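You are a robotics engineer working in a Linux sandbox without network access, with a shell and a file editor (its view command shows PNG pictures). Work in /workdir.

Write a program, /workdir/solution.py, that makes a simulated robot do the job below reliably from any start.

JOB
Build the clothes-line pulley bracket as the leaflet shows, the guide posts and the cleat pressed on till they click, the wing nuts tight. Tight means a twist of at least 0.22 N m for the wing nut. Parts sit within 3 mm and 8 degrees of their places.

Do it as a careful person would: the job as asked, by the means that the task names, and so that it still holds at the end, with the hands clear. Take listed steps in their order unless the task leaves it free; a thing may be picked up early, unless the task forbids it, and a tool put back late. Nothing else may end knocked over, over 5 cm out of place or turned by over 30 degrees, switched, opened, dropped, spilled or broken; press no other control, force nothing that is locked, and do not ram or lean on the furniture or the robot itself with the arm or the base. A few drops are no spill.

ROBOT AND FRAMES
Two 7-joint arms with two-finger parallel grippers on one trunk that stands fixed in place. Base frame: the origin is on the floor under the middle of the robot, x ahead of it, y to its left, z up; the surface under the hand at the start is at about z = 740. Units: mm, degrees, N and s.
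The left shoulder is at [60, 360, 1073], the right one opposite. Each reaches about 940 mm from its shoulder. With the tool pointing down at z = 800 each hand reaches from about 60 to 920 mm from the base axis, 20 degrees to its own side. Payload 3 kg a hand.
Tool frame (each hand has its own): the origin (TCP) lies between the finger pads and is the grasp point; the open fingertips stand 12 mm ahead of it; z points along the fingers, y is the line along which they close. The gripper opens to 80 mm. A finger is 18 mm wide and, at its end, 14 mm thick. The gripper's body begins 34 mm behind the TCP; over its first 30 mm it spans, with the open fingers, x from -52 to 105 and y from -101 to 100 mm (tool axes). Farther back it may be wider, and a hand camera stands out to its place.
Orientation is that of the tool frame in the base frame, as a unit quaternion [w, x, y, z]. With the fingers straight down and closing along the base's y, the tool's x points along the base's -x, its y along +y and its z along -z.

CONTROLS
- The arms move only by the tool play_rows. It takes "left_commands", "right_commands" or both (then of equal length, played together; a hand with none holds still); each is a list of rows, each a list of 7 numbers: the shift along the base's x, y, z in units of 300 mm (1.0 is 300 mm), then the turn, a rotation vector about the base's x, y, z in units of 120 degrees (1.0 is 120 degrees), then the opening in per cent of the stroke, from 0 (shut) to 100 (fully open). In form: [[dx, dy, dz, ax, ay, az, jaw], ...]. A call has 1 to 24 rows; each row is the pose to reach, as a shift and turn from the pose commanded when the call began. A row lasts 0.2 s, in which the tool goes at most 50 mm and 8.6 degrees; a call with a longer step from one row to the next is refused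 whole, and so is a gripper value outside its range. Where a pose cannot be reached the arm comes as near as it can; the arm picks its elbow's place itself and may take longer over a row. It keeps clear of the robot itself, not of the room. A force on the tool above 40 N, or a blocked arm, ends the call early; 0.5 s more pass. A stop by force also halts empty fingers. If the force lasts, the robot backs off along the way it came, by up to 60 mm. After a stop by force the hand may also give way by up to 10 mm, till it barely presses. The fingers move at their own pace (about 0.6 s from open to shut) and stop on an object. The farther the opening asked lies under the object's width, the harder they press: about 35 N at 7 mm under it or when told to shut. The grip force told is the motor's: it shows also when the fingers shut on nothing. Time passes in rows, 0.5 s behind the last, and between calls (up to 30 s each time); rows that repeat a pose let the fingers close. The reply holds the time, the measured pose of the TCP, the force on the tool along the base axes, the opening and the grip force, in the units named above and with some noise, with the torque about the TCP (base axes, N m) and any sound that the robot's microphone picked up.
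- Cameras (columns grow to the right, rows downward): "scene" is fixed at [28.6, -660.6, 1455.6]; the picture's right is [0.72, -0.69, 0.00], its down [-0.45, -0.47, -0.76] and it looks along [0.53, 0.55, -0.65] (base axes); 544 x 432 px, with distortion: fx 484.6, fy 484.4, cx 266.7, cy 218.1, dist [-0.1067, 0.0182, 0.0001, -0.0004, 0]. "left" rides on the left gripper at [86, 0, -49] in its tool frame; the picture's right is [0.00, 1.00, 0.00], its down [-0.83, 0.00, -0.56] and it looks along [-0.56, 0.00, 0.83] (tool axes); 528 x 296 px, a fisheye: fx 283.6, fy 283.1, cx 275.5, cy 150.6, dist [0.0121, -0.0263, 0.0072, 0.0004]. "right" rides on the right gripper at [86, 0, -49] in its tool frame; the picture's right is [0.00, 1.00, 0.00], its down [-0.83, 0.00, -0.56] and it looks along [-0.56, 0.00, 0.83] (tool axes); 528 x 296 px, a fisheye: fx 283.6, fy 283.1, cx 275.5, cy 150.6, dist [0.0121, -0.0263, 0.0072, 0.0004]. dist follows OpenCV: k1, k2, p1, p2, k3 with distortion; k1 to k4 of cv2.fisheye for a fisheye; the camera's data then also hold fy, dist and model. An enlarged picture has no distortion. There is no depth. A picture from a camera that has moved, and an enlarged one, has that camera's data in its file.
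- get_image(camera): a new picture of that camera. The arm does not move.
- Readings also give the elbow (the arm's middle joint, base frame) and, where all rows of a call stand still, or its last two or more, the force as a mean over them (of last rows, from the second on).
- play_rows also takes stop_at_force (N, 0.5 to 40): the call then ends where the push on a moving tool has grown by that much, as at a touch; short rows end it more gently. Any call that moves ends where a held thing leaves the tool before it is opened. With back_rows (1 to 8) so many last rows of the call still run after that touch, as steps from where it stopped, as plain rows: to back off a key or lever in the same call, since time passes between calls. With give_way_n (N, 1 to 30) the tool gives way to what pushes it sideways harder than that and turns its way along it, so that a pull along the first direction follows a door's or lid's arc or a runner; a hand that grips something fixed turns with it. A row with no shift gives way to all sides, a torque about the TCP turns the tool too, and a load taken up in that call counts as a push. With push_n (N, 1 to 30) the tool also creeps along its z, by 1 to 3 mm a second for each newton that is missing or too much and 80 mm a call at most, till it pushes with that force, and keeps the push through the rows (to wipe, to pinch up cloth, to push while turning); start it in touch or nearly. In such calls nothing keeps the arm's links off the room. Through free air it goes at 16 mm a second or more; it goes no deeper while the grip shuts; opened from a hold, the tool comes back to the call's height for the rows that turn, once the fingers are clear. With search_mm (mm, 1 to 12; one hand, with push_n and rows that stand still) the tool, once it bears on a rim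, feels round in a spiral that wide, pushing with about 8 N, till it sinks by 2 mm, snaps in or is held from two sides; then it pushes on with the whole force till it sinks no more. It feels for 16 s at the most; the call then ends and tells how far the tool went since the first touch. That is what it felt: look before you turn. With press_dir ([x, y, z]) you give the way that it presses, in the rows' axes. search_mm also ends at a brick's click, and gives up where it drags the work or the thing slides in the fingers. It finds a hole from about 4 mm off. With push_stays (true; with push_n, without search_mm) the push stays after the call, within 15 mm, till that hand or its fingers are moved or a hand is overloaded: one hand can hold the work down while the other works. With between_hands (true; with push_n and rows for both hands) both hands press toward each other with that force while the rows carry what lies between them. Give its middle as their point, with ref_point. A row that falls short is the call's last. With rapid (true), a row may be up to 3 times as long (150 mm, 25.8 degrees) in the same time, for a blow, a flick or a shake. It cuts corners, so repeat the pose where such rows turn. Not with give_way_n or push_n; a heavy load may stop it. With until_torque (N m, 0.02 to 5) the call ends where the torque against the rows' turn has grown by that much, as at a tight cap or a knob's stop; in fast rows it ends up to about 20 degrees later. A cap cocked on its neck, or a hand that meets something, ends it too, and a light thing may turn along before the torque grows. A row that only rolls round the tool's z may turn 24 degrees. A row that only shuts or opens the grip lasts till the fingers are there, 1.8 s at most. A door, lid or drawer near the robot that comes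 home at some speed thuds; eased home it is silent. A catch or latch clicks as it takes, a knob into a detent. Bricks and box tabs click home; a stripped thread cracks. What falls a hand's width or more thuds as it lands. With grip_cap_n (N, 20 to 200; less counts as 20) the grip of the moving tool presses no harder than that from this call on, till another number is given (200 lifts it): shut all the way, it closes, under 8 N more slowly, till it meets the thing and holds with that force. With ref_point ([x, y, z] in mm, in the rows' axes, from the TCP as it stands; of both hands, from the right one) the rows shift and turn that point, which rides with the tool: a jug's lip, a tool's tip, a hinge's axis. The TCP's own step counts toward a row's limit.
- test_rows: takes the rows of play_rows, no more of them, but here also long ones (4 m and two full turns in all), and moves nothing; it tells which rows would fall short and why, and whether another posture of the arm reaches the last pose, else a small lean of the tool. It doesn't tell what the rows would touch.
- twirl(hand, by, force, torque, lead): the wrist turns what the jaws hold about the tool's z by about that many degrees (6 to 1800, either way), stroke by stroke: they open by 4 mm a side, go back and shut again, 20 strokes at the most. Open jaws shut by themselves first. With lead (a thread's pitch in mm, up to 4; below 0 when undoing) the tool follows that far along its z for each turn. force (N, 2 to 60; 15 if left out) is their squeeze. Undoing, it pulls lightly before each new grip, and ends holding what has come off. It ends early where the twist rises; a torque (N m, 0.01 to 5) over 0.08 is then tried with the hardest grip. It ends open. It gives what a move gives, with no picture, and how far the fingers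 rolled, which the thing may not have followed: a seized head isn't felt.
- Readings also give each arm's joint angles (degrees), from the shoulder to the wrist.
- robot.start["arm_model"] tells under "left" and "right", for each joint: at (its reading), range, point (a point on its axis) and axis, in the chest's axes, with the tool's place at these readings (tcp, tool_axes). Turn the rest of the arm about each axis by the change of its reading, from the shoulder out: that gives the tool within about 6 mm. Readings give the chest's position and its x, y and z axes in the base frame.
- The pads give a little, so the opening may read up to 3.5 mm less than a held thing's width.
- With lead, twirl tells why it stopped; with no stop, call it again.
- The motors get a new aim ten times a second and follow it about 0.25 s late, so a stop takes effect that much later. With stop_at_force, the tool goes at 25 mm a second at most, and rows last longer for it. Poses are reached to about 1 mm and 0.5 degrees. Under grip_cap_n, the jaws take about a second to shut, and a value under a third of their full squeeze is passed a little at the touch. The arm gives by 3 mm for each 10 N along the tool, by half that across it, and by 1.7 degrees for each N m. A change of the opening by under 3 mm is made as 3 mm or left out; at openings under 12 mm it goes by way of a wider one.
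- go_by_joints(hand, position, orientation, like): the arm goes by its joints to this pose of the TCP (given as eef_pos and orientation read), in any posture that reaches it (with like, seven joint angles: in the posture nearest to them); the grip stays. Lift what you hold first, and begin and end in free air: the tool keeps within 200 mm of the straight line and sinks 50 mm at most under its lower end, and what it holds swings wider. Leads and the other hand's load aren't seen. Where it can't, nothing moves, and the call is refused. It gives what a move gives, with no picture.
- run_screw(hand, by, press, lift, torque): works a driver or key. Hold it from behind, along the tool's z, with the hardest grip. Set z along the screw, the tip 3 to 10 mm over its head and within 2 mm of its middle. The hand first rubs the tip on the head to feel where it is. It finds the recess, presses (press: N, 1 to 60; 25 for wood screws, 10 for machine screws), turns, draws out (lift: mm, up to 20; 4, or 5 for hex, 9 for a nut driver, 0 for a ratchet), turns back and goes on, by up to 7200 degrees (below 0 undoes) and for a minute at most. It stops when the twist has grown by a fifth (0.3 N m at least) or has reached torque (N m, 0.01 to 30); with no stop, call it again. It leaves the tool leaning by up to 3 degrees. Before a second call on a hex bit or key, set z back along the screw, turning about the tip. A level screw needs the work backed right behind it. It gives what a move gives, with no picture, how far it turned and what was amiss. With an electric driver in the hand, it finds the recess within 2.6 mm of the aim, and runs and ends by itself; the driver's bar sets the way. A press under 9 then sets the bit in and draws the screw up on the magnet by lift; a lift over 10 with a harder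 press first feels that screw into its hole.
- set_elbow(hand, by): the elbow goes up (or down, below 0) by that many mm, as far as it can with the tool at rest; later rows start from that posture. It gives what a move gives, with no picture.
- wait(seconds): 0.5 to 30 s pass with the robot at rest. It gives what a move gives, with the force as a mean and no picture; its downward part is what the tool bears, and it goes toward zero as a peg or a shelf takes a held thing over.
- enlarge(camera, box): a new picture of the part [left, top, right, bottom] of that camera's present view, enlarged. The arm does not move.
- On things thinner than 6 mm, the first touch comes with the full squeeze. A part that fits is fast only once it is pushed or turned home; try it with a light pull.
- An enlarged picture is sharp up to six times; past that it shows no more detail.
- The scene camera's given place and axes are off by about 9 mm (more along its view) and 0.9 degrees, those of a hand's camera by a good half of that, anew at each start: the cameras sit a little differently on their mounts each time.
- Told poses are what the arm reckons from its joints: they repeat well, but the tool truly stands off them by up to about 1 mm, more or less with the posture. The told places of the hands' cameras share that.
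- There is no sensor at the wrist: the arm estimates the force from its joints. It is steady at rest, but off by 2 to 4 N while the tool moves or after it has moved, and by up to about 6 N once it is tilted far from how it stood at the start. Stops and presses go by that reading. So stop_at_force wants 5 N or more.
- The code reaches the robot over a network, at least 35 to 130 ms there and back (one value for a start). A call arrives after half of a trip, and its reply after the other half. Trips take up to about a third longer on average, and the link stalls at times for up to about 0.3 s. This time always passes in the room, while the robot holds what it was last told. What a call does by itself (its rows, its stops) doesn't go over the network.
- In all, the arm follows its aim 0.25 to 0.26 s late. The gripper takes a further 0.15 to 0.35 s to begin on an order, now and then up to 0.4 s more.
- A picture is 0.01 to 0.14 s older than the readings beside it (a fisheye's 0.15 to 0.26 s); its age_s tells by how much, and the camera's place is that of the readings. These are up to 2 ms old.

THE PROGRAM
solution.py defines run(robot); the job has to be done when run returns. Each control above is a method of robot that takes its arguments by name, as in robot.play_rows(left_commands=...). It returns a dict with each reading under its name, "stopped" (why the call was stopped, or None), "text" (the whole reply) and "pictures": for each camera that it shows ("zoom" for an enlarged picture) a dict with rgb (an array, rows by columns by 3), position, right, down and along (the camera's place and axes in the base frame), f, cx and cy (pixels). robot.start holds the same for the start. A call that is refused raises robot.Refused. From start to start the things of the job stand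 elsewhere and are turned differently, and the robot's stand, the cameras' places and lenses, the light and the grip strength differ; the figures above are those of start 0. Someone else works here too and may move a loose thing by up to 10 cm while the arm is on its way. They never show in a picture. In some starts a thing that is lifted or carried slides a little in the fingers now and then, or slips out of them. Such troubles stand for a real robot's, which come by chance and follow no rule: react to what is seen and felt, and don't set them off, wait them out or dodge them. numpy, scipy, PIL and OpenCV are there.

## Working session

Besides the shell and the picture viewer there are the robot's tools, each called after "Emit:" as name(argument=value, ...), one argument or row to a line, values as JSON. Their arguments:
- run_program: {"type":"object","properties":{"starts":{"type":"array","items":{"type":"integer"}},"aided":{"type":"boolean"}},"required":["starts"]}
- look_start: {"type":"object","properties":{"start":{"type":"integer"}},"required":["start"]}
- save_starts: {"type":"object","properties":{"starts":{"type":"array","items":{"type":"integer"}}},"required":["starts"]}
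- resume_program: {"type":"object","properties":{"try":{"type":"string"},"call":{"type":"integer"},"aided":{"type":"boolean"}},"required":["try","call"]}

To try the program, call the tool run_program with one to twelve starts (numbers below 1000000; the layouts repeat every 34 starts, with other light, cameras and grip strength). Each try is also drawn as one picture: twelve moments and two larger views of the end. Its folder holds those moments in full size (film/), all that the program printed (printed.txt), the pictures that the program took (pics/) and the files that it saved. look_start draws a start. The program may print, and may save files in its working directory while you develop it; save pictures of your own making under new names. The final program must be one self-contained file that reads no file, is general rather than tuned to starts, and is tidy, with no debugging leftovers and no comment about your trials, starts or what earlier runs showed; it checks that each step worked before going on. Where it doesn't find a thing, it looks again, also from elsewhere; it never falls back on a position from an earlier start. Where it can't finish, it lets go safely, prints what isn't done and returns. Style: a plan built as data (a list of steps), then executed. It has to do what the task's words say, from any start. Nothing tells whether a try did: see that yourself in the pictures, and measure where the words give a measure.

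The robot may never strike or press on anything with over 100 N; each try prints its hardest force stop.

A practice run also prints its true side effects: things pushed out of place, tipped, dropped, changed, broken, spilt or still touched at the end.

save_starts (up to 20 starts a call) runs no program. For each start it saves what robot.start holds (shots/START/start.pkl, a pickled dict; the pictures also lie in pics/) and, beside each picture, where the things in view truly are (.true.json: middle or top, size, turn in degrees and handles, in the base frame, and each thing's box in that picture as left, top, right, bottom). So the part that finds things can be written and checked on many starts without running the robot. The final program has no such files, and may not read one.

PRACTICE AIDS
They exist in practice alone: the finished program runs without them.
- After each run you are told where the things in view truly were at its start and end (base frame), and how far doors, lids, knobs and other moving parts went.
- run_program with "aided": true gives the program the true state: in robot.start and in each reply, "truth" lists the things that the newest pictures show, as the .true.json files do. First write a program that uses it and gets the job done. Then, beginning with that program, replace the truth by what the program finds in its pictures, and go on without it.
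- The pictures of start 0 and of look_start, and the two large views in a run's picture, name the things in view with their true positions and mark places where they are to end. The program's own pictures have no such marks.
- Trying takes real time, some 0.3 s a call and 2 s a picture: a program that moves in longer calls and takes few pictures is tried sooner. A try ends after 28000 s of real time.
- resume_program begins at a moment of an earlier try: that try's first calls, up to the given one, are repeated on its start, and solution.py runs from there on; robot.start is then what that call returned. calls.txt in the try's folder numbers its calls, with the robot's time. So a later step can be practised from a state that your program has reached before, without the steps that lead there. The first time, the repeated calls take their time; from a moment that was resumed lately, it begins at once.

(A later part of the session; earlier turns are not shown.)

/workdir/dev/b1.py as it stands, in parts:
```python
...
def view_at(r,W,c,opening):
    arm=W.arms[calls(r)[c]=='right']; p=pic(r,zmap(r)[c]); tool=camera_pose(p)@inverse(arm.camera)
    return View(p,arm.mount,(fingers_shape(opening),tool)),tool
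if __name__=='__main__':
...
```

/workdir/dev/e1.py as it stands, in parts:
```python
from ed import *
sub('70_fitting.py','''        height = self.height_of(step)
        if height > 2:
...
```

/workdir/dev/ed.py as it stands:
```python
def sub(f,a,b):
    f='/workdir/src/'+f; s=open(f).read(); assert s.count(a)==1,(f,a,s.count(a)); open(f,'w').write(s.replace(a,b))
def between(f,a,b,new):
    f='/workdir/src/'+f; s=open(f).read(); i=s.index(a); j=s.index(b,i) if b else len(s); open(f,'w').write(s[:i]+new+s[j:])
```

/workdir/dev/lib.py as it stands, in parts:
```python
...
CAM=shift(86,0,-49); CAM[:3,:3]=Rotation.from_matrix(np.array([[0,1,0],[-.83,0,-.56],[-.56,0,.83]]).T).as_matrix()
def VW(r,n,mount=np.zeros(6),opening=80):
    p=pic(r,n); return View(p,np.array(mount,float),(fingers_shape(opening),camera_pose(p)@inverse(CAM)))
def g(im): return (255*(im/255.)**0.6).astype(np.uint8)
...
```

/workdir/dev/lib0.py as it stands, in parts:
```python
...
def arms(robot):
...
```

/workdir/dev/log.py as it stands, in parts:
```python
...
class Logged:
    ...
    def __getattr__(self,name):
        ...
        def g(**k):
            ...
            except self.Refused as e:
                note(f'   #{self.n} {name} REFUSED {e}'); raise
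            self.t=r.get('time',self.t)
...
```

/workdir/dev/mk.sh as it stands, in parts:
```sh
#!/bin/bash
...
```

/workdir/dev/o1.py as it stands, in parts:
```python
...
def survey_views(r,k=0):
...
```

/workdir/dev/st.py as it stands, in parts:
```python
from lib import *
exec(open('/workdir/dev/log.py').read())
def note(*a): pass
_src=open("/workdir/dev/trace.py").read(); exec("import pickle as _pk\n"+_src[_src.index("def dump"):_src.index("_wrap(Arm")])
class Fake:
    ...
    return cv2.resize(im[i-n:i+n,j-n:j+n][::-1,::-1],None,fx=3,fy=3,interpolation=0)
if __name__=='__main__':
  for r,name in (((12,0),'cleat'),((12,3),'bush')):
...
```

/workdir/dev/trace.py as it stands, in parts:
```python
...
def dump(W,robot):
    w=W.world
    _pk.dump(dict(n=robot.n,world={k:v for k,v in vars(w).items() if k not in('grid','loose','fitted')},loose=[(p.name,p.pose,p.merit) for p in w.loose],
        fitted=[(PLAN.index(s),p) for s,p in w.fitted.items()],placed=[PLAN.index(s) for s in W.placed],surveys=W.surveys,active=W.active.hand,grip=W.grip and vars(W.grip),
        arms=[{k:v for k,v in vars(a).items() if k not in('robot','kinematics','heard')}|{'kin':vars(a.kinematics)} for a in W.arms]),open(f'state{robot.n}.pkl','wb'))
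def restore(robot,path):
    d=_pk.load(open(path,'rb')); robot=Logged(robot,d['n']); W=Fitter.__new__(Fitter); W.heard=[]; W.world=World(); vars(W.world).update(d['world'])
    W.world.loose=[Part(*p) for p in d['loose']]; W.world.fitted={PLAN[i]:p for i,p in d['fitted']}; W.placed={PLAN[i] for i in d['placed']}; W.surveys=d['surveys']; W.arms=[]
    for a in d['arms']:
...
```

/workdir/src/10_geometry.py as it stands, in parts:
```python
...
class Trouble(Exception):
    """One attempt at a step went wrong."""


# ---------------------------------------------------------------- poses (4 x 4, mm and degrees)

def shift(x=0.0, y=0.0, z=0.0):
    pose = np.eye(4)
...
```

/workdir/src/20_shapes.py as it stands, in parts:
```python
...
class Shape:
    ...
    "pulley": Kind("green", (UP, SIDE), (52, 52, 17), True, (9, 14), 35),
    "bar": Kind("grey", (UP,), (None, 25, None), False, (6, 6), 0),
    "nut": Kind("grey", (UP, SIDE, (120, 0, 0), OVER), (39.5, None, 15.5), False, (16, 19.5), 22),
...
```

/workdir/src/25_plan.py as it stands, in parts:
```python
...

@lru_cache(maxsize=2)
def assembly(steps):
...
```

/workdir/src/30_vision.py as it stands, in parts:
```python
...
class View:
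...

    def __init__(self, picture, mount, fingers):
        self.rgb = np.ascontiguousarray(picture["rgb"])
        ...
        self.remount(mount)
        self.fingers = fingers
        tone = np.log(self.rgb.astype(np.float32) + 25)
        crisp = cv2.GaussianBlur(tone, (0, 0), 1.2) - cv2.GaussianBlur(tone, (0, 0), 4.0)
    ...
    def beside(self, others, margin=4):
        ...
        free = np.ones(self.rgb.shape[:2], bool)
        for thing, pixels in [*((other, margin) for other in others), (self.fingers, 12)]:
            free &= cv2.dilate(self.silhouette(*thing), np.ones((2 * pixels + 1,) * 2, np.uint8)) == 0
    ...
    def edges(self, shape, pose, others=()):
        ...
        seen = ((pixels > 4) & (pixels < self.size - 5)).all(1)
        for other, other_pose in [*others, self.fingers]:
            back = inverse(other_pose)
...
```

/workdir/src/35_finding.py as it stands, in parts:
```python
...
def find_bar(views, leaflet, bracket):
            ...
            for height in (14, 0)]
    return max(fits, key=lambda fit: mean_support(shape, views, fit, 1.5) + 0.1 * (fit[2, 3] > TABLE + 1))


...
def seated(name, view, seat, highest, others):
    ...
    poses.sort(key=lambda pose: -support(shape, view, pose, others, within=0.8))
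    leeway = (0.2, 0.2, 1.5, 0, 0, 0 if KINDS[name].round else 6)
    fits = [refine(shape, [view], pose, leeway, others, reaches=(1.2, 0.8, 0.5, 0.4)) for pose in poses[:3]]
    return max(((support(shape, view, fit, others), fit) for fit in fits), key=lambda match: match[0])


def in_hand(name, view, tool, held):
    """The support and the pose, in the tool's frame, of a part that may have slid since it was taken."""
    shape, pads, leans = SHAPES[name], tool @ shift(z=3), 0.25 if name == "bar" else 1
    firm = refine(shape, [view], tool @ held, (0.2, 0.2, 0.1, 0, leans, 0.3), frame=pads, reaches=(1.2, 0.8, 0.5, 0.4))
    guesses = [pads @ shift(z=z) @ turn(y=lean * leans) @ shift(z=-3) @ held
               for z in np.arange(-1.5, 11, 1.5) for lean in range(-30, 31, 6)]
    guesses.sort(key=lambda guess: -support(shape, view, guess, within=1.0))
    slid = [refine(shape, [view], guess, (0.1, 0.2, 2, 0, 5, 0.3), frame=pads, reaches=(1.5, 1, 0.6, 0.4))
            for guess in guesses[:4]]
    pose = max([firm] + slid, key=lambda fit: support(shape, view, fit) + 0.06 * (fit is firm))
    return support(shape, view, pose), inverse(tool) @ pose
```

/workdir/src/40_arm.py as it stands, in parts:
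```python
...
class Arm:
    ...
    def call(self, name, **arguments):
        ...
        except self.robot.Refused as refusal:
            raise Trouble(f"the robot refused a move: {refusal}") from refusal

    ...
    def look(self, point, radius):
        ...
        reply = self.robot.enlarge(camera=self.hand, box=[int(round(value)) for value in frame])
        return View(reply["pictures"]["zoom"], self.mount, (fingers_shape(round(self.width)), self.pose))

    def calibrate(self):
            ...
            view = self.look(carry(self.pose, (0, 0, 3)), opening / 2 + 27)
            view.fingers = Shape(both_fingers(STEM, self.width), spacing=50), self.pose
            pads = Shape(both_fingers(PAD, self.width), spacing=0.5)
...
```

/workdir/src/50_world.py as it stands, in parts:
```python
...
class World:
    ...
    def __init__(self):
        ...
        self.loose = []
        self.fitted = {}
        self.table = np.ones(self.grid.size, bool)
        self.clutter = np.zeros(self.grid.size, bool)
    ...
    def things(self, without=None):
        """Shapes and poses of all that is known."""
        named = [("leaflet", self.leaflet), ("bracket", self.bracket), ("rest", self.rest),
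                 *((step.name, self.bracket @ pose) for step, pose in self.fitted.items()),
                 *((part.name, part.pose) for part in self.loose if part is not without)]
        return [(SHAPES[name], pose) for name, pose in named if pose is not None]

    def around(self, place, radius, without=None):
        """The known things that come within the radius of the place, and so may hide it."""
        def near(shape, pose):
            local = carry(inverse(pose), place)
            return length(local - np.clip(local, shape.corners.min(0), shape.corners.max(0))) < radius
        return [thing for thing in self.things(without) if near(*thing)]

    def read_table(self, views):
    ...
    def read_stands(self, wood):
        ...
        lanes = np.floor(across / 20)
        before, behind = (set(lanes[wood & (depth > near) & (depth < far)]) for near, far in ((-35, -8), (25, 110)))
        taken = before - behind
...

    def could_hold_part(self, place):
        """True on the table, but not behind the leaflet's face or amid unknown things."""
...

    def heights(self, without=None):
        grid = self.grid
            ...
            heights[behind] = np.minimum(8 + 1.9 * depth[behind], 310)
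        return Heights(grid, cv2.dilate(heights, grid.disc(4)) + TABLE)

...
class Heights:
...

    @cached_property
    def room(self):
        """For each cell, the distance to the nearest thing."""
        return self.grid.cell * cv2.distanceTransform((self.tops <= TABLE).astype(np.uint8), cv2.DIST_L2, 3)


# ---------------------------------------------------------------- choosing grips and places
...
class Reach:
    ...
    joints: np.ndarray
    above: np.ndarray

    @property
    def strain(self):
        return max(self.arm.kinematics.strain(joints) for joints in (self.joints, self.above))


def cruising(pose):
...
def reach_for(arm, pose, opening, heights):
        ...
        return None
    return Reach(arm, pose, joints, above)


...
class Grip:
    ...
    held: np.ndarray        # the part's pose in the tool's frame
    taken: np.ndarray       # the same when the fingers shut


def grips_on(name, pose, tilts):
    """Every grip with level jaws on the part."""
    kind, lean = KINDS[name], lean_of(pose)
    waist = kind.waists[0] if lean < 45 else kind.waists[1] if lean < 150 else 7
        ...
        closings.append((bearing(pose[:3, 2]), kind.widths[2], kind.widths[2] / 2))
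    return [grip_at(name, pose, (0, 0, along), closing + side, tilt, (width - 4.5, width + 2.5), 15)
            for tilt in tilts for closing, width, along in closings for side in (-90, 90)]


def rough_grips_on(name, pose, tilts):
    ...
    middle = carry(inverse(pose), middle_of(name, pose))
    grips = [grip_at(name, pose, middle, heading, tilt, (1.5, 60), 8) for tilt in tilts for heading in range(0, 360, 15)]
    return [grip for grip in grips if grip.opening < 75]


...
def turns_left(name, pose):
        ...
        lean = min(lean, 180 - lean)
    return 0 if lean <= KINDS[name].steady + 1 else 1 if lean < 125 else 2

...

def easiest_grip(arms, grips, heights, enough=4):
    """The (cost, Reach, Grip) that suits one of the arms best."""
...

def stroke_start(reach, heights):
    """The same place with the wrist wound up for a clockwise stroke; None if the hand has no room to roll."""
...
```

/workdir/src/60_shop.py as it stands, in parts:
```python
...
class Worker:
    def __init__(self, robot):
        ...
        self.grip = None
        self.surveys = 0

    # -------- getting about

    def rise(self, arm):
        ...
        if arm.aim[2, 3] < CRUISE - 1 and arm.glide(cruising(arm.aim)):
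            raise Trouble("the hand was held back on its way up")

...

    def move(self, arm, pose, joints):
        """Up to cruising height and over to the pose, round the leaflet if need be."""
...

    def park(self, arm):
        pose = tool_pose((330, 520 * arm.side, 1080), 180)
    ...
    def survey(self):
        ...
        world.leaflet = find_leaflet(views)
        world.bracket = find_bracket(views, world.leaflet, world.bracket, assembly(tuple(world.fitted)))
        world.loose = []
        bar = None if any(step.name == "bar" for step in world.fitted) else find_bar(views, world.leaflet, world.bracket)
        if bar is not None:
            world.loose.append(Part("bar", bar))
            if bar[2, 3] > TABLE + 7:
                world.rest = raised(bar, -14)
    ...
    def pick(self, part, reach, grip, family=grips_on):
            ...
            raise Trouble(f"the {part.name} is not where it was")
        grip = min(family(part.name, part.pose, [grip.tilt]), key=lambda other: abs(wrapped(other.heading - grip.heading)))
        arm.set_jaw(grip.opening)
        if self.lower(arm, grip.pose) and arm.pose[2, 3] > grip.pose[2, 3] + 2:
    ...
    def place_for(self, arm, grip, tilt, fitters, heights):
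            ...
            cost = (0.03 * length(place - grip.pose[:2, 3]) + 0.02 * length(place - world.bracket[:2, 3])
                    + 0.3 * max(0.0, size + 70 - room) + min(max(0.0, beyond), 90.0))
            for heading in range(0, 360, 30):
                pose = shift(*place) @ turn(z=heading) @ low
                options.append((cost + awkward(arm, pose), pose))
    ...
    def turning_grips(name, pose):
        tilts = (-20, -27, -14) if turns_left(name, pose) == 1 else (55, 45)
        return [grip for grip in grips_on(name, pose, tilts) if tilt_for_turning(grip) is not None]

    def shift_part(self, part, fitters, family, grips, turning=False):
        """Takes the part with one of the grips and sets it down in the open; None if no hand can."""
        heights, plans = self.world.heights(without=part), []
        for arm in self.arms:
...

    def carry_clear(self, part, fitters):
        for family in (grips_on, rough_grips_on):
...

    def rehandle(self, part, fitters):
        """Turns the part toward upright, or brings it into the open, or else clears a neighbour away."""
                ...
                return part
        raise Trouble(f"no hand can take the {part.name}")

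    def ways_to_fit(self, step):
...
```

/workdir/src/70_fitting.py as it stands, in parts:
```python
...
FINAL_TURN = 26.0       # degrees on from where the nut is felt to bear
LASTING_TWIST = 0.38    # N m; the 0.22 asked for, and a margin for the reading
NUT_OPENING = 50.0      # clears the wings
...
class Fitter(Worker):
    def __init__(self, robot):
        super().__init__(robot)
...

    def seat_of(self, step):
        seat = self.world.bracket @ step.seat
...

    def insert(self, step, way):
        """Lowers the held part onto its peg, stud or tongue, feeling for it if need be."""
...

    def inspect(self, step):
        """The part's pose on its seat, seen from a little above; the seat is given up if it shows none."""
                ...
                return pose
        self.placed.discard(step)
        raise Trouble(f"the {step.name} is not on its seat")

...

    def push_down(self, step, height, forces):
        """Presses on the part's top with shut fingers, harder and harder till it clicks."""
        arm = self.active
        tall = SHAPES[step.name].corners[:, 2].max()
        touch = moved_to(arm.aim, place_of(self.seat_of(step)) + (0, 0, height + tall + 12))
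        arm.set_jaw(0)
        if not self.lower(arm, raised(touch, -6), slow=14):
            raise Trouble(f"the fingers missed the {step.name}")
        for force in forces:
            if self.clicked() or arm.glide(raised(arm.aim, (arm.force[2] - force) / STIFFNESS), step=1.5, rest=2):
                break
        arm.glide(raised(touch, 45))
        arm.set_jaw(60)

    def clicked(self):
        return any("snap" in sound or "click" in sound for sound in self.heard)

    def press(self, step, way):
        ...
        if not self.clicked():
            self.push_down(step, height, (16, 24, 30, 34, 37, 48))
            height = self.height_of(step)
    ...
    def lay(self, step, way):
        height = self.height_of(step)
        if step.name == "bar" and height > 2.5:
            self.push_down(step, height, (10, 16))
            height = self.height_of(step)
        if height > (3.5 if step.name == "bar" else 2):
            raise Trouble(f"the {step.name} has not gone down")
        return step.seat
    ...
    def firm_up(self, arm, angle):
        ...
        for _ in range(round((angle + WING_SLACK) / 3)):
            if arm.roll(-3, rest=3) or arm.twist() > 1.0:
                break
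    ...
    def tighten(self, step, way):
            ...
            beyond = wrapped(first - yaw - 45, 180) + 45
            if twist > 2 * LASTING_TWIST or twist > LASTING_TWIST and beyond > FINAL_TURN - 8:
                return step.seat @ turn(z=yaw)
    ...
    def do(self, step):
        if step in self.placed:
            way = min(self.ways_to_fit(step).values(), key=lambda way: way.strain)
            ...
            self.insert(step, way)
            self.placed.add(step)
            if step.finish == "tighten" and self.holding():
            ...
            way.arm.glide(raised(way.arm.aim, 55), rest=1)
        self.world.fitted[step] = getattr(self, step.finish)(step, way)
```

```bash
cd /workdir/dev; cat > p1.py <<'E'
from ed import *
# --- views know all that rides on the hand
sub('30_vision.py','def __init__(self, picture, mount, fingers):','def __init__(self, picture, mount, on_hand):')
sub('30_vision.py','        self.fingers = fingers\n','        self.on_hand = on_hand\n')
sub('30_vision.py','[*((other, margin) for other in others), (self.fingers, 12)]','[*((other, margin) for other in others), *((other, 12) for other in self.on_hand)]')
sub('30_vision.py','[*others, self.fingers]','[*others, *self.on_hand]')
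sub('40_arm.py','self.mount, (fingers_shape(round(self.width)), self.pose))','self.mount, [(fingers_shape(round(self.width)), self.pose)])')
sub('40_arm.py','view.fingers = Shape(both_fingers(STEM, self.width), spacing=50), self.pose','view.on_hand = [(Shape(both_fingers(STEM, self.width), spacing=50), self.pose)]')
sub('10_geometry.py','''    """One attempt at a step went wrong."""
''','''    """One attempt at a step went wrong."""


class Refusal(Trouble):
    """The robot would not make a move."""
''')
sub('40_arm.py','raise Trouble(f"the robot refused','raise Refusal(f"the robot refused')
sub('20_shapes.py','(None, 25, None), False, (6, 6), 0)','(None, 25, None), False, (4, 4), 0)')
sub('25_plan.py','@lru_cache(maxsize=2)','@lru_cache(maxsize=4)')
# --- finding
sub('35_finding.py','''    return max(fits, key=lambda fit: mean_support(shape, views, fit, 1.5) + 0.1 * (fit[2, 3] > TABLE + 1))
''','''    pose = max(fits, key=lambda fit: mean_support(shape, views, fit, 1.5) + 0.1 * (fit[2, 3] > TABLE + 1))
    return pose if mean_support(shape, views, pose, 3) > 0.55 else None
''')
sub('35_finding.py','''    leeway = (0.2, 0.2, 1.5, 0, 0, 0 if KINDS[name].round else 6)
    fits = [refine(shape, [view], pose, leeway, others, reaches=(1.2, 0.8, 0.5, 0.4)) for pose in poses[:3]]
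''','''    leeway = (0.2, 0.2, 1.5, 0, 1 if name == "bar" else 0, 0 if KINDS[name].round else 6)
    fits = [refine(shape, [view], pose, leeway, others, frame=pose, reaches=(1.2, 0.8, 0.5, 0.4)) for pose in poses[:3]]
''')
between('35_finding.py','def in_hand(',None,'''def in_hand(name, view, tool, held):
    """The support and the pose, in the tool's frame, of a part that may have slid since it was taken."""
    shape, pads, sinks = SHAPES[name], tool @ shift(z=3), np.arange(-1.5, 11, 1.5)
    if name == "bar":
        firm, loose, alongs, leans = (3, 0.5, 1, 0.1, 0.5, 0.5), (3, 0.5, 2, 0.1, 2, 0.5), (-4, -2, 0, 2, 4), (-8, 9, 2)
    else:
        firm, loose, alongs, leans = (0.2, 0.2, 0.1, 0, 1, 0.3), (0.1, 0.2, 2, 0, 5, 0.3), (0,), (-30, 31, 6)
    kept = refine(shape, [view], tool @ held, firm, frame=pads, reaches=(1.2, 0.8, 0.5, 0.4))
    guesses = [pads @ shift(x, 0, z) @ turn(y=lean) @ shift(z=-3) @ held
               for x in alongs for z in sinks for lean in range(*leans)]
    guesses.sort(key=lambda guess: -support(shape, view, guess, within=1.0))
    slid = [refine(shape, [view], guess, loose, frame=pads, reaches=(1.5, 1, 0.6, 0.4)) for guess in guesses[:4]]
    pose = max([kept] + slid, key=lambda fit: support(shape, view, fit) + 0.06 * (fit is kept and name != "bar"))
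    return support(shape, view, pose), inverse(tool) @ pose
''')
# --- world
sub('50_world.py','''        self.fitted = {}
''','''        self.placed = None
        self.fitted = {}
''')
sub('50_world.py','''        named = [("leaflet", self.leaflet), ("bracket", self.bracket), ("rest", self.rest),
                 *((step.name, self.bracket @ pose) for step, pose in self.fitted.items()),
                 *((part.name, part.pose) for part in self.loose if part is not without)]
        return [(SHAPES[name], pose) for name, pose in named if pose is not None]
''','''        named = [("leaflet", self.leaflet), ("bracket", self.bracket), ("rest", self.rest),
                 *((step.name, self.bracket @ pose) for step, pose in self.fitted.items()),
                 *((part.name, part.pose) for part in self.loose if part is not without)]
        return [(SHAPES[name], pose) for name, pose in named if pose is not None]

    def unsettled(self):
        """Where a part may be that is put on but not yet seen to be home."""
        step = self.placed
        if step is None or step.name == "nut":
            return []
        return [(SHAPES[step.name], raised(self.bracket @ step.seat, z)) for z in (0, min(8, step.entry - step.z))]
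''')
between('50_world.py','        before, behind = (set(lanes','    def could_hold_part','''
        def wooden(near, far):
            cells = lanes[wood & (depth > near) & (depth < far)]
            return {lane for lane, count in zip(*np.unique(cells, return_counts=True)) if count > 2.5 * (far - near)}

        taken = wooden(-35, -8) - wooden(10, 60)
        for border in (20 * lane for lane in taken if lane - 1 in taken and abs(lane) > 25):
            side = int(np.sign(border))
            self.next_stands[side] = min(self.next_stands[side], abs(border) - 45)

''')
sub('50_world.py','''    @cached_property
    def room(self):''','''    @cached_property
    def widened(self):
        return Heights(self.grid, cv2.dilate(self.tops, self.grid.disc(6)))

    @cached_property
    def room(self):''')
sub('50_world.py','''    above: np.ndarray

    @property
    def strain(self):
        return max(self.arm.kinematics.strain(joints) for joints in (self.joints, self.above))
''','''    above: np.ndarray
    cramped: bool = False

    @property
    def strain(self):
        return max(self.arm.kinematics.strain(joints) for joints in (self.joints, self.above)) + 25 * self.cramped
''')
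sub('50_world.py','    return Reach(arm, pose, joints, above)\n','    return Reach(arm, pose, joints, above, heights.widened.hand_gap(pose, opening) < 0)\n')
sub('50_world.py','''    taken: np.ndarray       # the same when the fingers shut
''','''    taken: np.ndarray       # the same when the fingers shut

    @property
    def cost(self):
        return 0.3 * abs(self.tilt) + (0.8 * abs(self.held[0, 3]) if self.name == "bar" else 0)
''')
sub('50_world.py','''    return [grip_at(name, pose, (0, 0, along), closing + side, tilt, (width - 4.5, width + 2.5), 15)
            for tilt in tilts for closing, width, along in closings for side in (-90, 90)]
''','''    offsets = range(-32, 33, 8) if name == "bar" else [0]
    return [grip_at(name, pose, (x, 0, z), closing + side, tilt, (width - 4.5, width + 2.5), 15)
            for tilt in tilts for closing, width, z in closings for side in (-90, 90) for x in offsets]
''')
sub('50_world.py','''    grips = [grip_at(name, pose, middle, heading, tilt, (1.5, 60), 8) for tilt in tilts for heading in range(0, 360, 15)]
''','''    grips = [grip_at(name, pose, middle, heading, tilt, (1.5, 60), 8)
             for tilt in tilts for heading in range(0, 360, 10)]
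''')
sub('50_world.py','1 if lean < 125 else 2','1 if lean < 110 else 2')
between('50_world.py','def easiest_grip(','def stroke_start','''def easiest_grip(arms, grips, heights, enough=6):
    """The (cost, Reach, Grip) that suits one of the arms best."""
    pairs = sorted(((awkward(arm, grip.pose) + grip.cost, arm, grip) for arm in arms for grip in grips),
                   key=lambda pair: pair[0])
    options = ((cost, reach_for(arm, grip.pose, grip.opening, heights), grip) for cost, arm, grip in pairs)
    return easiest(options, enough)


''')
# --- shop
between('60_shop.py','    def move(self','    def park(','''    def routes(self, arm, pose, joints):
        """Lists of (pose, posture) that lead to the goal; the plainest of those that are free comes first."""
        heights, solve = self.world.heights(), arm.kinematics.solve
        first, last = (shift(-120, 0, 90) @ end for end in (arm.aim, pose))
        first, last = (first, solve(first, arm.joints)), (last, solve(last, joints))
        middle = tool_pose((480, 150 * arm.side, CRUISE + 120), 180)
        middle = middle, arm.kinematics.posture(middle)
        for stops in ([], [first], [last], [first, last], [first, middle], [first, middle, last]):
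            route = [stop for stop in stops if stop[1] is not None] + [(pose, joints)]
            postures = [arm.joints] + [stop[1] for stop in route]
            if len(stops) == 3 or all(self.way_is_free(arm, *pair, heights) for pair in zip(postures, postures[1:])):
                yield route

    def move(self, arm, pose, joints):
        """Up to cruising height and over to the pose, round the leaflet if need be."""
        self.rise(arm)
        if length(place_of(pose) - place_of(arm.aim)) < 30 and np.abs(joints - arm.joints).max() < 15:
            stopped = arm.glide(pose, rest=1)
        else:
            try:
                stopped = any(arm.swing(*stop) for stop in next(self.routes(arm, pose, joints)))
            except Refusal:
                self.shunned.append(place_of(pose))
                stopped = any(arm.swing(*stop) for stop in list(self.routes(arm, pose, joints))[-1])
        if stopped or length(place_of(pose) - place_of(arm.pose)) > 5:
            raise self.hindered("did not get through")

    def hindered(self, how):
        return Trouble(f"the {self.grip.name} slipped out" if self.grip and not self.holding() else f"the hand {how}")

''')
sub('60_shop.py','raise Trouble("the hand was held back on its way up")','raise self.hindered("was held back on its way up")')
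sub('60_shop.py','''        self.surveys = 0
''','''        self.surveys = 0
        self.shunned = []
''')
sub('60_shop.py','''+ min(max(0.0, beyond), 90.0))
''','''+ min(max(0.0, beyond), 90.0)
                    + 60 * sum(length(place - other[:2]) < 90 for other in self.shunned))
''')
sub('60_shop.py','''        world.bracket = find_bracket(views, world.leaflet, world.bracket, assembly(tuple(world.fitted)))
        world.loose = []
        bar = None if any(step.name == "bar" for step in world.fitted) else find_bar(views, world.leaflet, world.bracket)
''','''        on = (*world.fitted, world.placed) if world.placed else tuple(world.fitted)
        world.bracket = find_bracket(views, world.leaflet, world.bracket, assembly(on))
        world.loose = []
        bar = None if any(step.name == "bar" for step in on) else find_bar(views, world.leaflet, world.bracket)
''')
sub('60_shop.py','''        grip = min(family(part.name, part.pose, [grip.tilt]), key=lambda other: abs(wrapped(other.heading - grip.heading)))
''','''        planned = grip
        grip = min(family(part.name, part.pose, [grip.tilt]),
                   key=lambda other: abs(wrapped(other.heading - planned.heading)) + apart(other.pose, planned.pose))
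''')
sub('60_shop.py','else (55, 45)','else (55, 45, 20, 0)')
# --- fitting
sub('70_fitting.py','LASTING_TWIST = 0.38 ','LASTING_TWIST = 0.30 ')
between('70_fitting.py','    def __init__(self, robot):','    def seat_of','''    def measure_bracket(self, step, earlier=()):
        """Looks at the bracket round the step's place; its pose is refined on this view and the earlier ones."""
        arm, world = self.active, self.world
        shape, flat = assembly(tuple(world.fitted)), raised(world.bracket, TABLE - world.bracket[2, 3])
        others = [(SHAPES["nut"], flat @ pose) for done, pose in world.fitted.items() if done.name == "nut"]
        others += world.unsettled()
        view = arm.look(carry(flat, (step.x, 0, 35)), 75)
        if self.grip:
            view.on_hand.append((SHAPES[self.grip.name], arm.pose @ self.grip.held))
        turned = [flat @ shift(step.x) @ turn(z=yaw) @ shift(-step.x) for yaw in range(-8, 9, 2)]
        guesses = [flat, *best_matches(shape, view, turned, 12, others, count=2)]
        fits = [refine(shape, [view], guess, (3, 3, 0.7, 0.1, 0.1, 1.5), others) for guess in guesses]
        pose = max(fits, key=lambda fit: support(shape, view, fit, others, 0.8))
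        if support(shape, view, pose, others, 0.8) < 0.55:
            raise Trouble("the bracket is not where it was")
        world.bracket = pose
        rigid = assembly(tuple(done for done in world.fitted if done.finish == "press"))
        others = world.unsettled() + [(SHAPES[done.name], pose @ seat) for done, seat in world.fitted.items()
                                      if done.finish != "press"]
        pose = refine(rigid, [*earlier, view], pose, (1, 1, 0.5, 0.05, 0.05, 0.5), others, reaches=(1.2, 0.8, 0.5, 0.3))
        if support(rigid, view, pose, others) > 0.6:
            world.bracket = pose
        return view

''')
between('70_fitting.py','    def insert(','    def inspect','''    def take_aim(self, step, way):
        """Hovers over the seat and measures it; the bar hides its studs, so it is held to either side of them."""
        arm, top, views = way.arm, step.top - step.z, []
        self.check_grip()
        for side in (-1, 1) if step.name == "bar" else (0,):
            aside = shift(*(55 * side * self.world.bracket[:3, 1]))
            if side < 1:
                arm.glide(aside @ arm.aim, rest=1)
                self.measure_bracket(step)
            if arm.glide(aside @ raised(self.goal(step, way), top + (30 if side else 16)), rest=1):
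                raise self.hindered("met something on its way")
            views.append(self.measure_bracket(step, views))
        arm.glide(raised(self.goal(step, way), top + 12), step=15, rest=1)
        self.check_grip()
        return self.goal(step, way)

    def insert(self, step, way):
        """Lowers the held part onto its peg, stud or tongue, feeling for it if need be."""
        arm, entry, top = way.arm, step.entry - step.z, step.top - step.z
        self.go_above(way)
        for _ in range(3):
            goal = self.take_aim(step, way)
            arm.glide(raised(goal, top + 8), raised(goal, -2), step=2.7, stop_at_force=7)
            if arm.pose[2, 3] > goal[2, 3] + entry - step.bite and self.holding():
                arm.play([arm.aim] * 4, push_n=10, search_mm=4)
            if not self.holding() or arm.pose[2, 3] < goal[2, 3] + entry - step.bite:
                return
            self.rise(arm)
        raise Trouble(f"the {step.name} would not go on")

''')
sub('70_fitting.py','        self.placed.discard(step)\n','        world.placed = None\n')
between('70_fitting.py','    def push_down(','    def clicked','''    def push_down(self, step, height, forces):
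        """Presses straight on the part's top with shut fingers, harder and harder till it clicks."""
        arm = self.active
        tall = SHAPES[step.name].corners[:, 2].max()
        home = moved_to(arm.aim, place_of(self.seat_of(step)) + (0, 0, tall + 12))
        arm.set_jaw(0)
        if not self.lower(arm, raised(home, -7), slow=height + 15):
            raise Trouble(f"the fingers missed the {step.name}")
        unloaded = arm.force[:2]
        for force in forces:
            ease = shift(*(arm.force[:2] - unloaded) / (3 * STIFFNESS), (arm.force[2] - force) / STIFFNESS)
            if self.clicked() or arm.glide(ease @ arm.aim, step=1.5 if force < 40 else 15, rest=2):
                break
        arm.glide(raised(home, height + 45))
        arm.set_jaw(60)

''')
sub('70_fitting.py','(16, 24, 30, 34, 37, 48)','(16, 23, 28, 32, 50)')
sub('70_fitting.py','''        if step.name == "bar" and height > 2.5:
            self.push_down(step, height, (10, 16))
            height = self.height_of(step)
        if height > (3.5 if step.name == "bar" else 2):
''','''        if step.name == "bar" and height > 1.5:
            self.push_down(step, height, (12, 20))
            height = self.height_of(step)
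        if height > 2.3:
''')
sub('70_fitting.py','arm.twist() > 1.0','arm.twist() > 0.85')
sub('70_fitting.py','if twist > 2 * LASTING_TWIST or','if twist > 1.8 * LASTING_TWIST or')
sub('70_fitting.py','if step in self.placed:','if self.world.placed is step:')
sub('70_fitting.py','self.placed.add(step)','self.world.placed = step')
sub('70_fitting.py','''        self.world.fitted[step] = getattr(self, step.finish)(step, way)
''','''        self.world.fitted[step] = getattr(self, step.finish)(step, way)
        self.world.placed = None
''')
E
python3 p1.py; python3 - <<'E'
import re
s=open('/workdir/dev/trace.py').read()
s=s.replace("not in('grid','loose','fitted')}","not in('grid','loose','fitted','placed')}").replace("placed=[PLAN.index(s) for s in W.placed]","placed=[PLAN.index(w.placed)] if w.placed else []")
s=s.replace("W.placed={PLAN[i] for i in d['placed']};","W.world.placed=next((PLAN[i] for i in d['placed'] if PLAN[i] not in W.world.fitted),None); W.shunned=[];")
open('/workdir/dev/trace.py','w').write(s)
s=open('/workdir/dev/lib.py').read(); s=s.replace("(fingers_shape(opening),camera_pose(p)@inverse(CAM)))","[(fingers_shape(opening),camera_pose(p)@inverse(CAM))])"); open('/workdir/dev/lib.py','w').write(s)
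s=open('/workdir/dev/b1.py').read(); s=s.replace("(fingers_shape(opening),tool))","[(fingers_shape(opening),tool)])"); open('/workdir/dev/b1.py','w').write(s)
s=open('/workdir/dev/log.py').read(); s=s.replace("REFUSED {e}'","REFUSED {e} {k.get(\"position\")} {k.get(\"like\")}'"); open('/workdir/dev/log.py','w').write(s)
E
cd ..; bash dev/mk.sh dev/log.py dev/trace.py; cd dev; cat > b9.py <<'E'
from b1 import *
from o1 import survey_views
for r in [(23,s) for s in (38,40,43,45,48,51,55,58,62,63,66)]+[(12,s) for s in (0,3,12,15)]:
    W=state(r,40); V=survey_views(r); w=W.world; w.next_stands={-1:math.inf,1:math.inf}; w.read_table(V)
    bar=find_bar(V,w.leaflet,w.bracket)
    print(r[1],{k:float(v) for k,v in w.next_stands.items()},'y=%.0f'%(w.leaflet[1,3]-w.next_stands[-1]),bar is not None and round(mean_support(SHAPES['bar'],V,bar,3),2))
E
python3 b9.py
```

```text
38 {-1: 535.0, 1: inf} y=-569 0.97
40 {-1: 555.0, 1: inf} y=-460 0.97
43 {-1: 555.0, 1: inf} y=-529 0.98
45 {-1: inf, 1: inf} y=-inf 0.94
48 {-1: 555.0, 1: inf} y=-461 0.94
51 {-1: inf, 1: inf} y=-inf 0.97
55 {-1: 615.0, 1: inf} y=-615 0.95
58 {-1: 575.0, 1: inf} y=-474 0.97
62 {-1: 615.0, 1: inf} y=-426 0.95
63 {-1: 555.0, 1: inf} y=-566 0.99
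66 {-1: inf, 1: inf} y=-inf 0.96
0 {-1: inf, 1: inf} y=-inf 0.96
3 {-1: 595.0, 1: inf} y=-476 0.98
12 {-1: 555.0, 1: inf} y=-575 0.96
15 {-1: 535.0, 1: inf} y=-512 0.99
```

```bash
cd /workdir/dev; python3 - <<'E'
from ed import *
sub('50_world.py','''        def wooden(near, far):
            cells = lanes[wood & (depth > near) & (depth < far)]
            return {lane for lane, count in zip(*np.unique(cells, return_counts=True)) if count > 2.5 * (far - near)}

        taken = wooden(-35, -8) - wooden(10, 60)
''','''        def wooden(near, far, least):
            cells = lanes[wood & (depth > near) & (depth < far)]
            return {lane for lane, count in zip(*np.unique(cells, return_counts=True)) if count > least}

        taken = wooden(-120, -8, 0) - wooden(10, 60, 100)
''')
E
python3 b9.py | tr '\n' ';'
cat > b10.py <<'E'
from b1 import *
# replay of the in-hand and bracket fits on stored pictures
class FA:
    def __init__(s,v,tool): s.v=v; s.pose=tool
    def look(s,*a): return s.v
for s,c in ((48,389),(51,448),(55,457),(58,462),(43,500),(63,469),(63,390),(63,429)):
    r=(23,s); W=state(r,c); v,tool=view_at(r,W,c,24); held=inverse(tool_pose((0,0,9 if s not in (55,43) and c not in(469,429) else 13.2),0)); t=time.time()
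    sc,h=in_hand('bar',v,tool,held); print(s,round(sc,2),np.r_[place_of(h)-place_of(held),turn_between(held,h)].round(2),round(time.time()-t,1))
for s,c,op in ((48,394,39),(51,453,40),(51,473,80),(58,467,39),(43,504,39),(55,461,39),(55,721,50)):
    r=(23,s); W=state(r,c); v,tool=view_at(r,W,c,op); w=W.world; step=PLAN[11] if c<700 else PLAN[12]; w.placed=step; W.grip=None; W.active=FA(v,tool); B=w.bracket; t=time.time()
    try:
        W.measure_bracket(step); d=inverse(B)@w.bracket
        o=w.unsettled(); print(s,c,'%.2f'%support(assembly(tuple(w.fitted)),v,w.bracket,o,.8),place_of(d),round(bearing(d[:3,0]),2),round(time.time()-t,1),end=' ')
        seat=W.seat_of(step); sc,p=seated(step.name,v,seat,step.entry-step.z,w.around(place_of(seat),70)); print('seated %.2f'%sc,place_of(inverse(seat)@p),turn_between(seat,p))
    except Trouble as e: print(s,c,e)
E
python3 b10.py
```

```text
38 {-1: 535.0, 1: inf} y=-569 0.97;40 {-1: 555.0, 1: inf} y=-460 0.97;43 {-1: 555.0, 1: inf} y=-529 0.98;45 {-1: 535.0, 1: inf} y=-563 0.94;48 {-1: 555.0, 1: inf} y=-461 0.94;51 {-1: 575.0, 1: inf} y=-627 0.97;55 {-1: 635.0, 1: inf} y=-635 0.95;58 {-1: 575.0, 1: inf} y=-474 0.97;62 {-1: 615.0, 1: inf} y=-426 0.95;63 {-1: 555.0, 1: inf} y=-566 0.99;66 {-1: 575.0, 1: inf} y=-635 0.96;0 {-1: 555.0, 1: inf} y=-568 0.96;3 {-1: 595.0, 1: inf} y=-476 0.98;12 {-1: 555.0, 1: inf} y=-575 0.96;15 {-1: 535.0, 1: inf} y=-512 0.99;48 0.97 [-1.    0.04  0.18  0.    0.06 -0.18] 0.5
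51 0.97 [-0.71 -0.02 -0.21  0.    0.39  0.02] 0.7
55 0.97 [-0.92 -0.13  0.73 -0.    0.47  0.16] 0.6
58 0.98 [-0.7   0.14  0.34 -0.    0.55  0.17] 0.5
43 0.97 [ 0.22 -0.02  0.56 -0.    0.19 -0.  ] 0.5
63 0.95 [-0.03 -0.35  1.17  0.    0.47 -0.24] 0.5
63 0.95 [-2.83 -0.38  0.52  0.   -0.04  0.  ] 0.6
63 0.97 [-0.8  -0.38  0.14  0.    0.31  0.21] 0.5
48 394 0.84 [ 0.56 -0.14 -0.14] 0.03 1.3 seated 0.93 [-0.01 -0.44  1.13] [ 0.41  0.04 -0.1 ]
51 453 0.91 [-0.5  -0.84 -0.16] -0.03 1.0 seated 0.96 [-0.02 -0.59  9.12] [ 0.36  0.02 -0.13]
51 473 0.92 [-0.02 -1.85  1.1 ] -0.28 1.1 seated 0.94 [-0.03 -0.54  8.85] [-0.79 -0.04  0.06]
58 467 0.88 [-1.06 -5.1  -0.85] -0.07 1.1 seated 0.90 [ 0.03 -0.09  1.46] [ 0.18 -0.05  0.05]
43 504 0.83 [ 0.87 -2.96  0.03] 0.04 1.3 seated 0.93 [ 0.01 -0.18  1.43] [0.09 0.05 0.24]
55 461 0.90 [-1.1   2.78 -0.18] -0.07 1.1 seated 0.96 [0.01 0.53 1.08] [0.33 0.02 0.08]
55 721 0.83 [-14.86 -13.98  -0.39] -4.06 2.2 seated 0.79 [-0.03  0.01  0.14] [  0.     0.   151.74]
```

```bash
cd /workdir/dev; sed -i 's/height > 1.5:\n            self.push_down/X/' ../src/70_fitting.py; python3 - <<'E'
from ed import *
sub('70_fitting.py','step.name == "bar" and height > 1.5','step.name == "bar" and height > 1.8')
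sub('70_fitting.py','if height > 2.3:','if height > 2.6:')
E
cat > dry.py <<'E'
from st import *
def dry(W,step,part):
    log=[]; w=W.world
    def pick(part,reach,grip,family=grips_on):
        log.append(f'{reach.arm.hand[0]}:{part.name} t{grip.tilt} h{grip.heading:.0f} x{grip.held[0,3]:.0f} s{reach.strain:.0f}'); W.grip=grip; W.active=reach.arm; w.loose.remove(part)
    def put(reach):
        p=Part(W.grip.name,settled(W.grip.name,reach.pose@W.grip.held),.7); w.loose.append(p); W.grip=None; log.append(f'->{p.middle[0]:.0f},{p.middle[1]:.0f}/{lean_of(p.pose):.0f}'); return p
    def locate(name,near,p=None):
        p=p or part; W.viewpoint(W.arms,p.middle,(180,150,-150,110,-110)); return p
    W.pick,W.put,W.locate=pick,put,locate; t=time.time()
    try: W.fetch(step)
    except Trouble as e: log.append('FAIL '+str(e))
    return ' '.join(log)+' (%.0fs)'%(time.time()-t)
if __name__=='__main__':
  for s,name,at in ((40,'bush',(891,-147)),(66,'bush',(882,-325)),(62,'pulley',(908,517)),(55,'nut',(763,-357)),(38,'bar',0),(45,'bar',0),(63,'bar',0)):
    W=state((23,s)); w=W.world; p=min((p for p in w.loose if p.name==name),key=lambda p:length(p.middle[:2]-at))
    if s==62: w.next_stands[1]=math.inf
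    print(s,dry(W,next(st for st in PLAN if st not in w.fitted),p))
E
python3 dry.py
```

```text
40 r:bush t54 h60 x-12 s59 ->460,-228/0 r:bush t0 h-165 x0 s17 (2s)
66 r:bush t54 h60 x-12 s20 ->580,-252/0 r:bush t0 h-165 x0 s0 (2s)
62 l:pulley t54 h-15 x-12 s58 ->484,516/0 l:pulley t0 h-165 x0 s9 (2s)
55 r:nut t0 h-88 x-17 s0 ->604,-348/90 r:nut t-14 h-180 x-18 s18 ->484,-348/0 r:nut t0 h-180 x0 s16 (2s)
38 r:bar t0 h-90 x8 s0 (0s)
45 r:bar t0 h-91 x8 s2 (1s)
63 FAIL no hand can take the bar (1s)
```

```bash
cd /workdir/dev; python3 - <<'E'
from st import *
W=state((23,63)); w=W.world; p=[p for p in w.loose if p.name=='bar'][0]; h=w.heights(without=p)
print(pz(inverse(w.bracket)@p.pose))
for t in (0,-10,15): print([(round(gr.held[0,3]),why(W.arms[0],gr.pose,gr.opening,h)) for gr in grips_on('bar',p.pose,[t])])
cv2.imwrite('/workdir/a.png',hmap(W,w.heights(),p.middle[:2],220))
E
```

```text
(0.5,-63.9,-0.1|yaw-179.7 lean0.1 to-78)
[(32, 'gap-41'), (24, 'gap-23'), (16, 'gap-23'), (8, 'gap-15'), (0, 'gap-1'), (-8, 'gap-10'), (-16, 'gap-21'), (-24, 'gap-23'), (-32, 'gap-41'), (-32, 'gap-41'), (-24, 'gap-23'), (-16, 'gap-23'), (-8, 'gap-15'), (0, 'gap-1'), (8, 'gap-8'), (16, 'gap-20'), (24, 'gap-23'), (32, 'gap-41')]
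[(34, 'gap-39'), (26, 'gap-38'), (18, 'gap-17'), (10, 'gap-6'), (2, 'gap-10'), (-6, 'gap-19'), (-14, 'gap-24'), (-22, 'gap-26'), (-29, 'gap-40'), (-29, 'gap-41'), (-22, 'gap-26'), (-14, 'gap-24'), (-6, 'gap-19'), (2, 'gap-10'), (10, 'gap-1'), (18, 'gap-17'), (26, 'gap-38'), (34, 'gap-39')]
[(28, 'gap-41'), (20, 'gap-28'), (12, 'gap-24'), (5, 'gap-21'), (-3, 'gap-16'), (-11, 'gap-5'), (-19, 'gap-11'), (-26, 'gap-36'), (-34, 'gap-38'), (-34, 'gap-38'), (-26, 'gap-36'), (-19, 'gap-17'), (-11, 'gap-7'), (-3, 'gap-12'), (5, 'gap-21'), (12, 'gap-24'), (20, 'gap-28'), (28, 'gap-35')]
```

View /workdir/a.png

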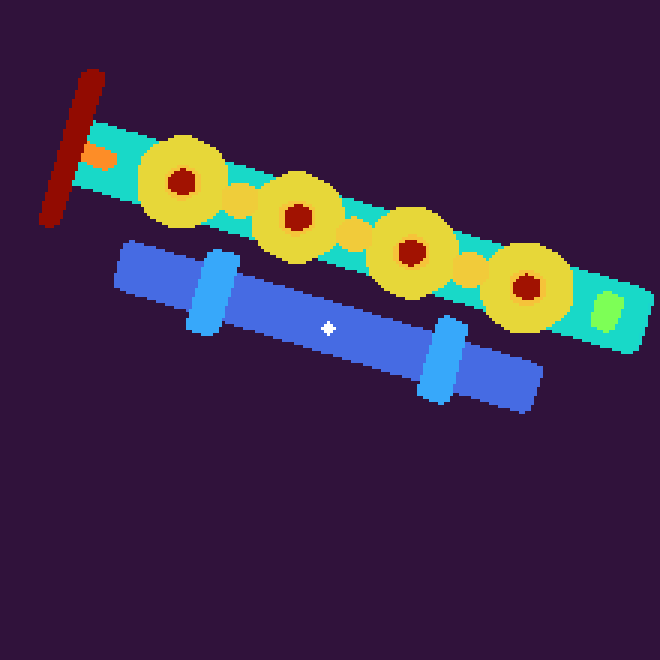

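```bash
cd /workdir/dev; python3 - <<'E'
from ed import *
sub('50_world.py','def heights(self, without=None):','def heights(self, without=None, margin=4):')
sub('50_world.py','cv2.dilate(heights, grid.disc(4)) + TABLE','cv2.dilate(heights, grid.disc(margin)) + TABLE')
sub('60_shop.py','def shift_part(self, part, fitters, family, grips, turning=False):','def shift_part(self, part, fitters, family, grips, turning=False, margin=4):')
sub('60_shop.py','heights, plans = self.world.heights(without=part), []','heights, plans = self.world.heights(part, margin), []')
between('60_shop.py','    def carry_clear(','    def rehandle','''    def carry_clear(self, part, fitters, margin=4):
        for family in (grips_on, rough_grips_on):
            grips = family(part.name, part.pose, (0, -10, 15, -20, 30, 45, 54))
            moved = self.shift_part(part, fitters, family, grips, margin=margin)
            if moved:
                return moved
        return None

''')
sub('60_shop.py','''        raise Trouble(f"no hand can take the {part.name}")
''','''        moved = self.carry_clear(part, fitters, margin=0)
        if moved is None:
            raise Trouble(f"no hand can take the {part.name}")
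        return moved
''')
sub('60_shop.py','if bar[2, 3] > TABLE + 7:','if world.rest is None and bar[2, 3] > TABLE + 7:')
E
python3 dry.py | tail -3; cd ..; bash dev/mk.sh dev/log.py dev/trace.py
```

```text
38 r:bar t0 h-90 x8 s0 (0s)
45 r:bar t0 h-91 x8 s2 (0s)
63 r:bar t0 h-107 x0 s25 ->316,276/0 r:bar t0 h-90 x0 s1 (2s)
```

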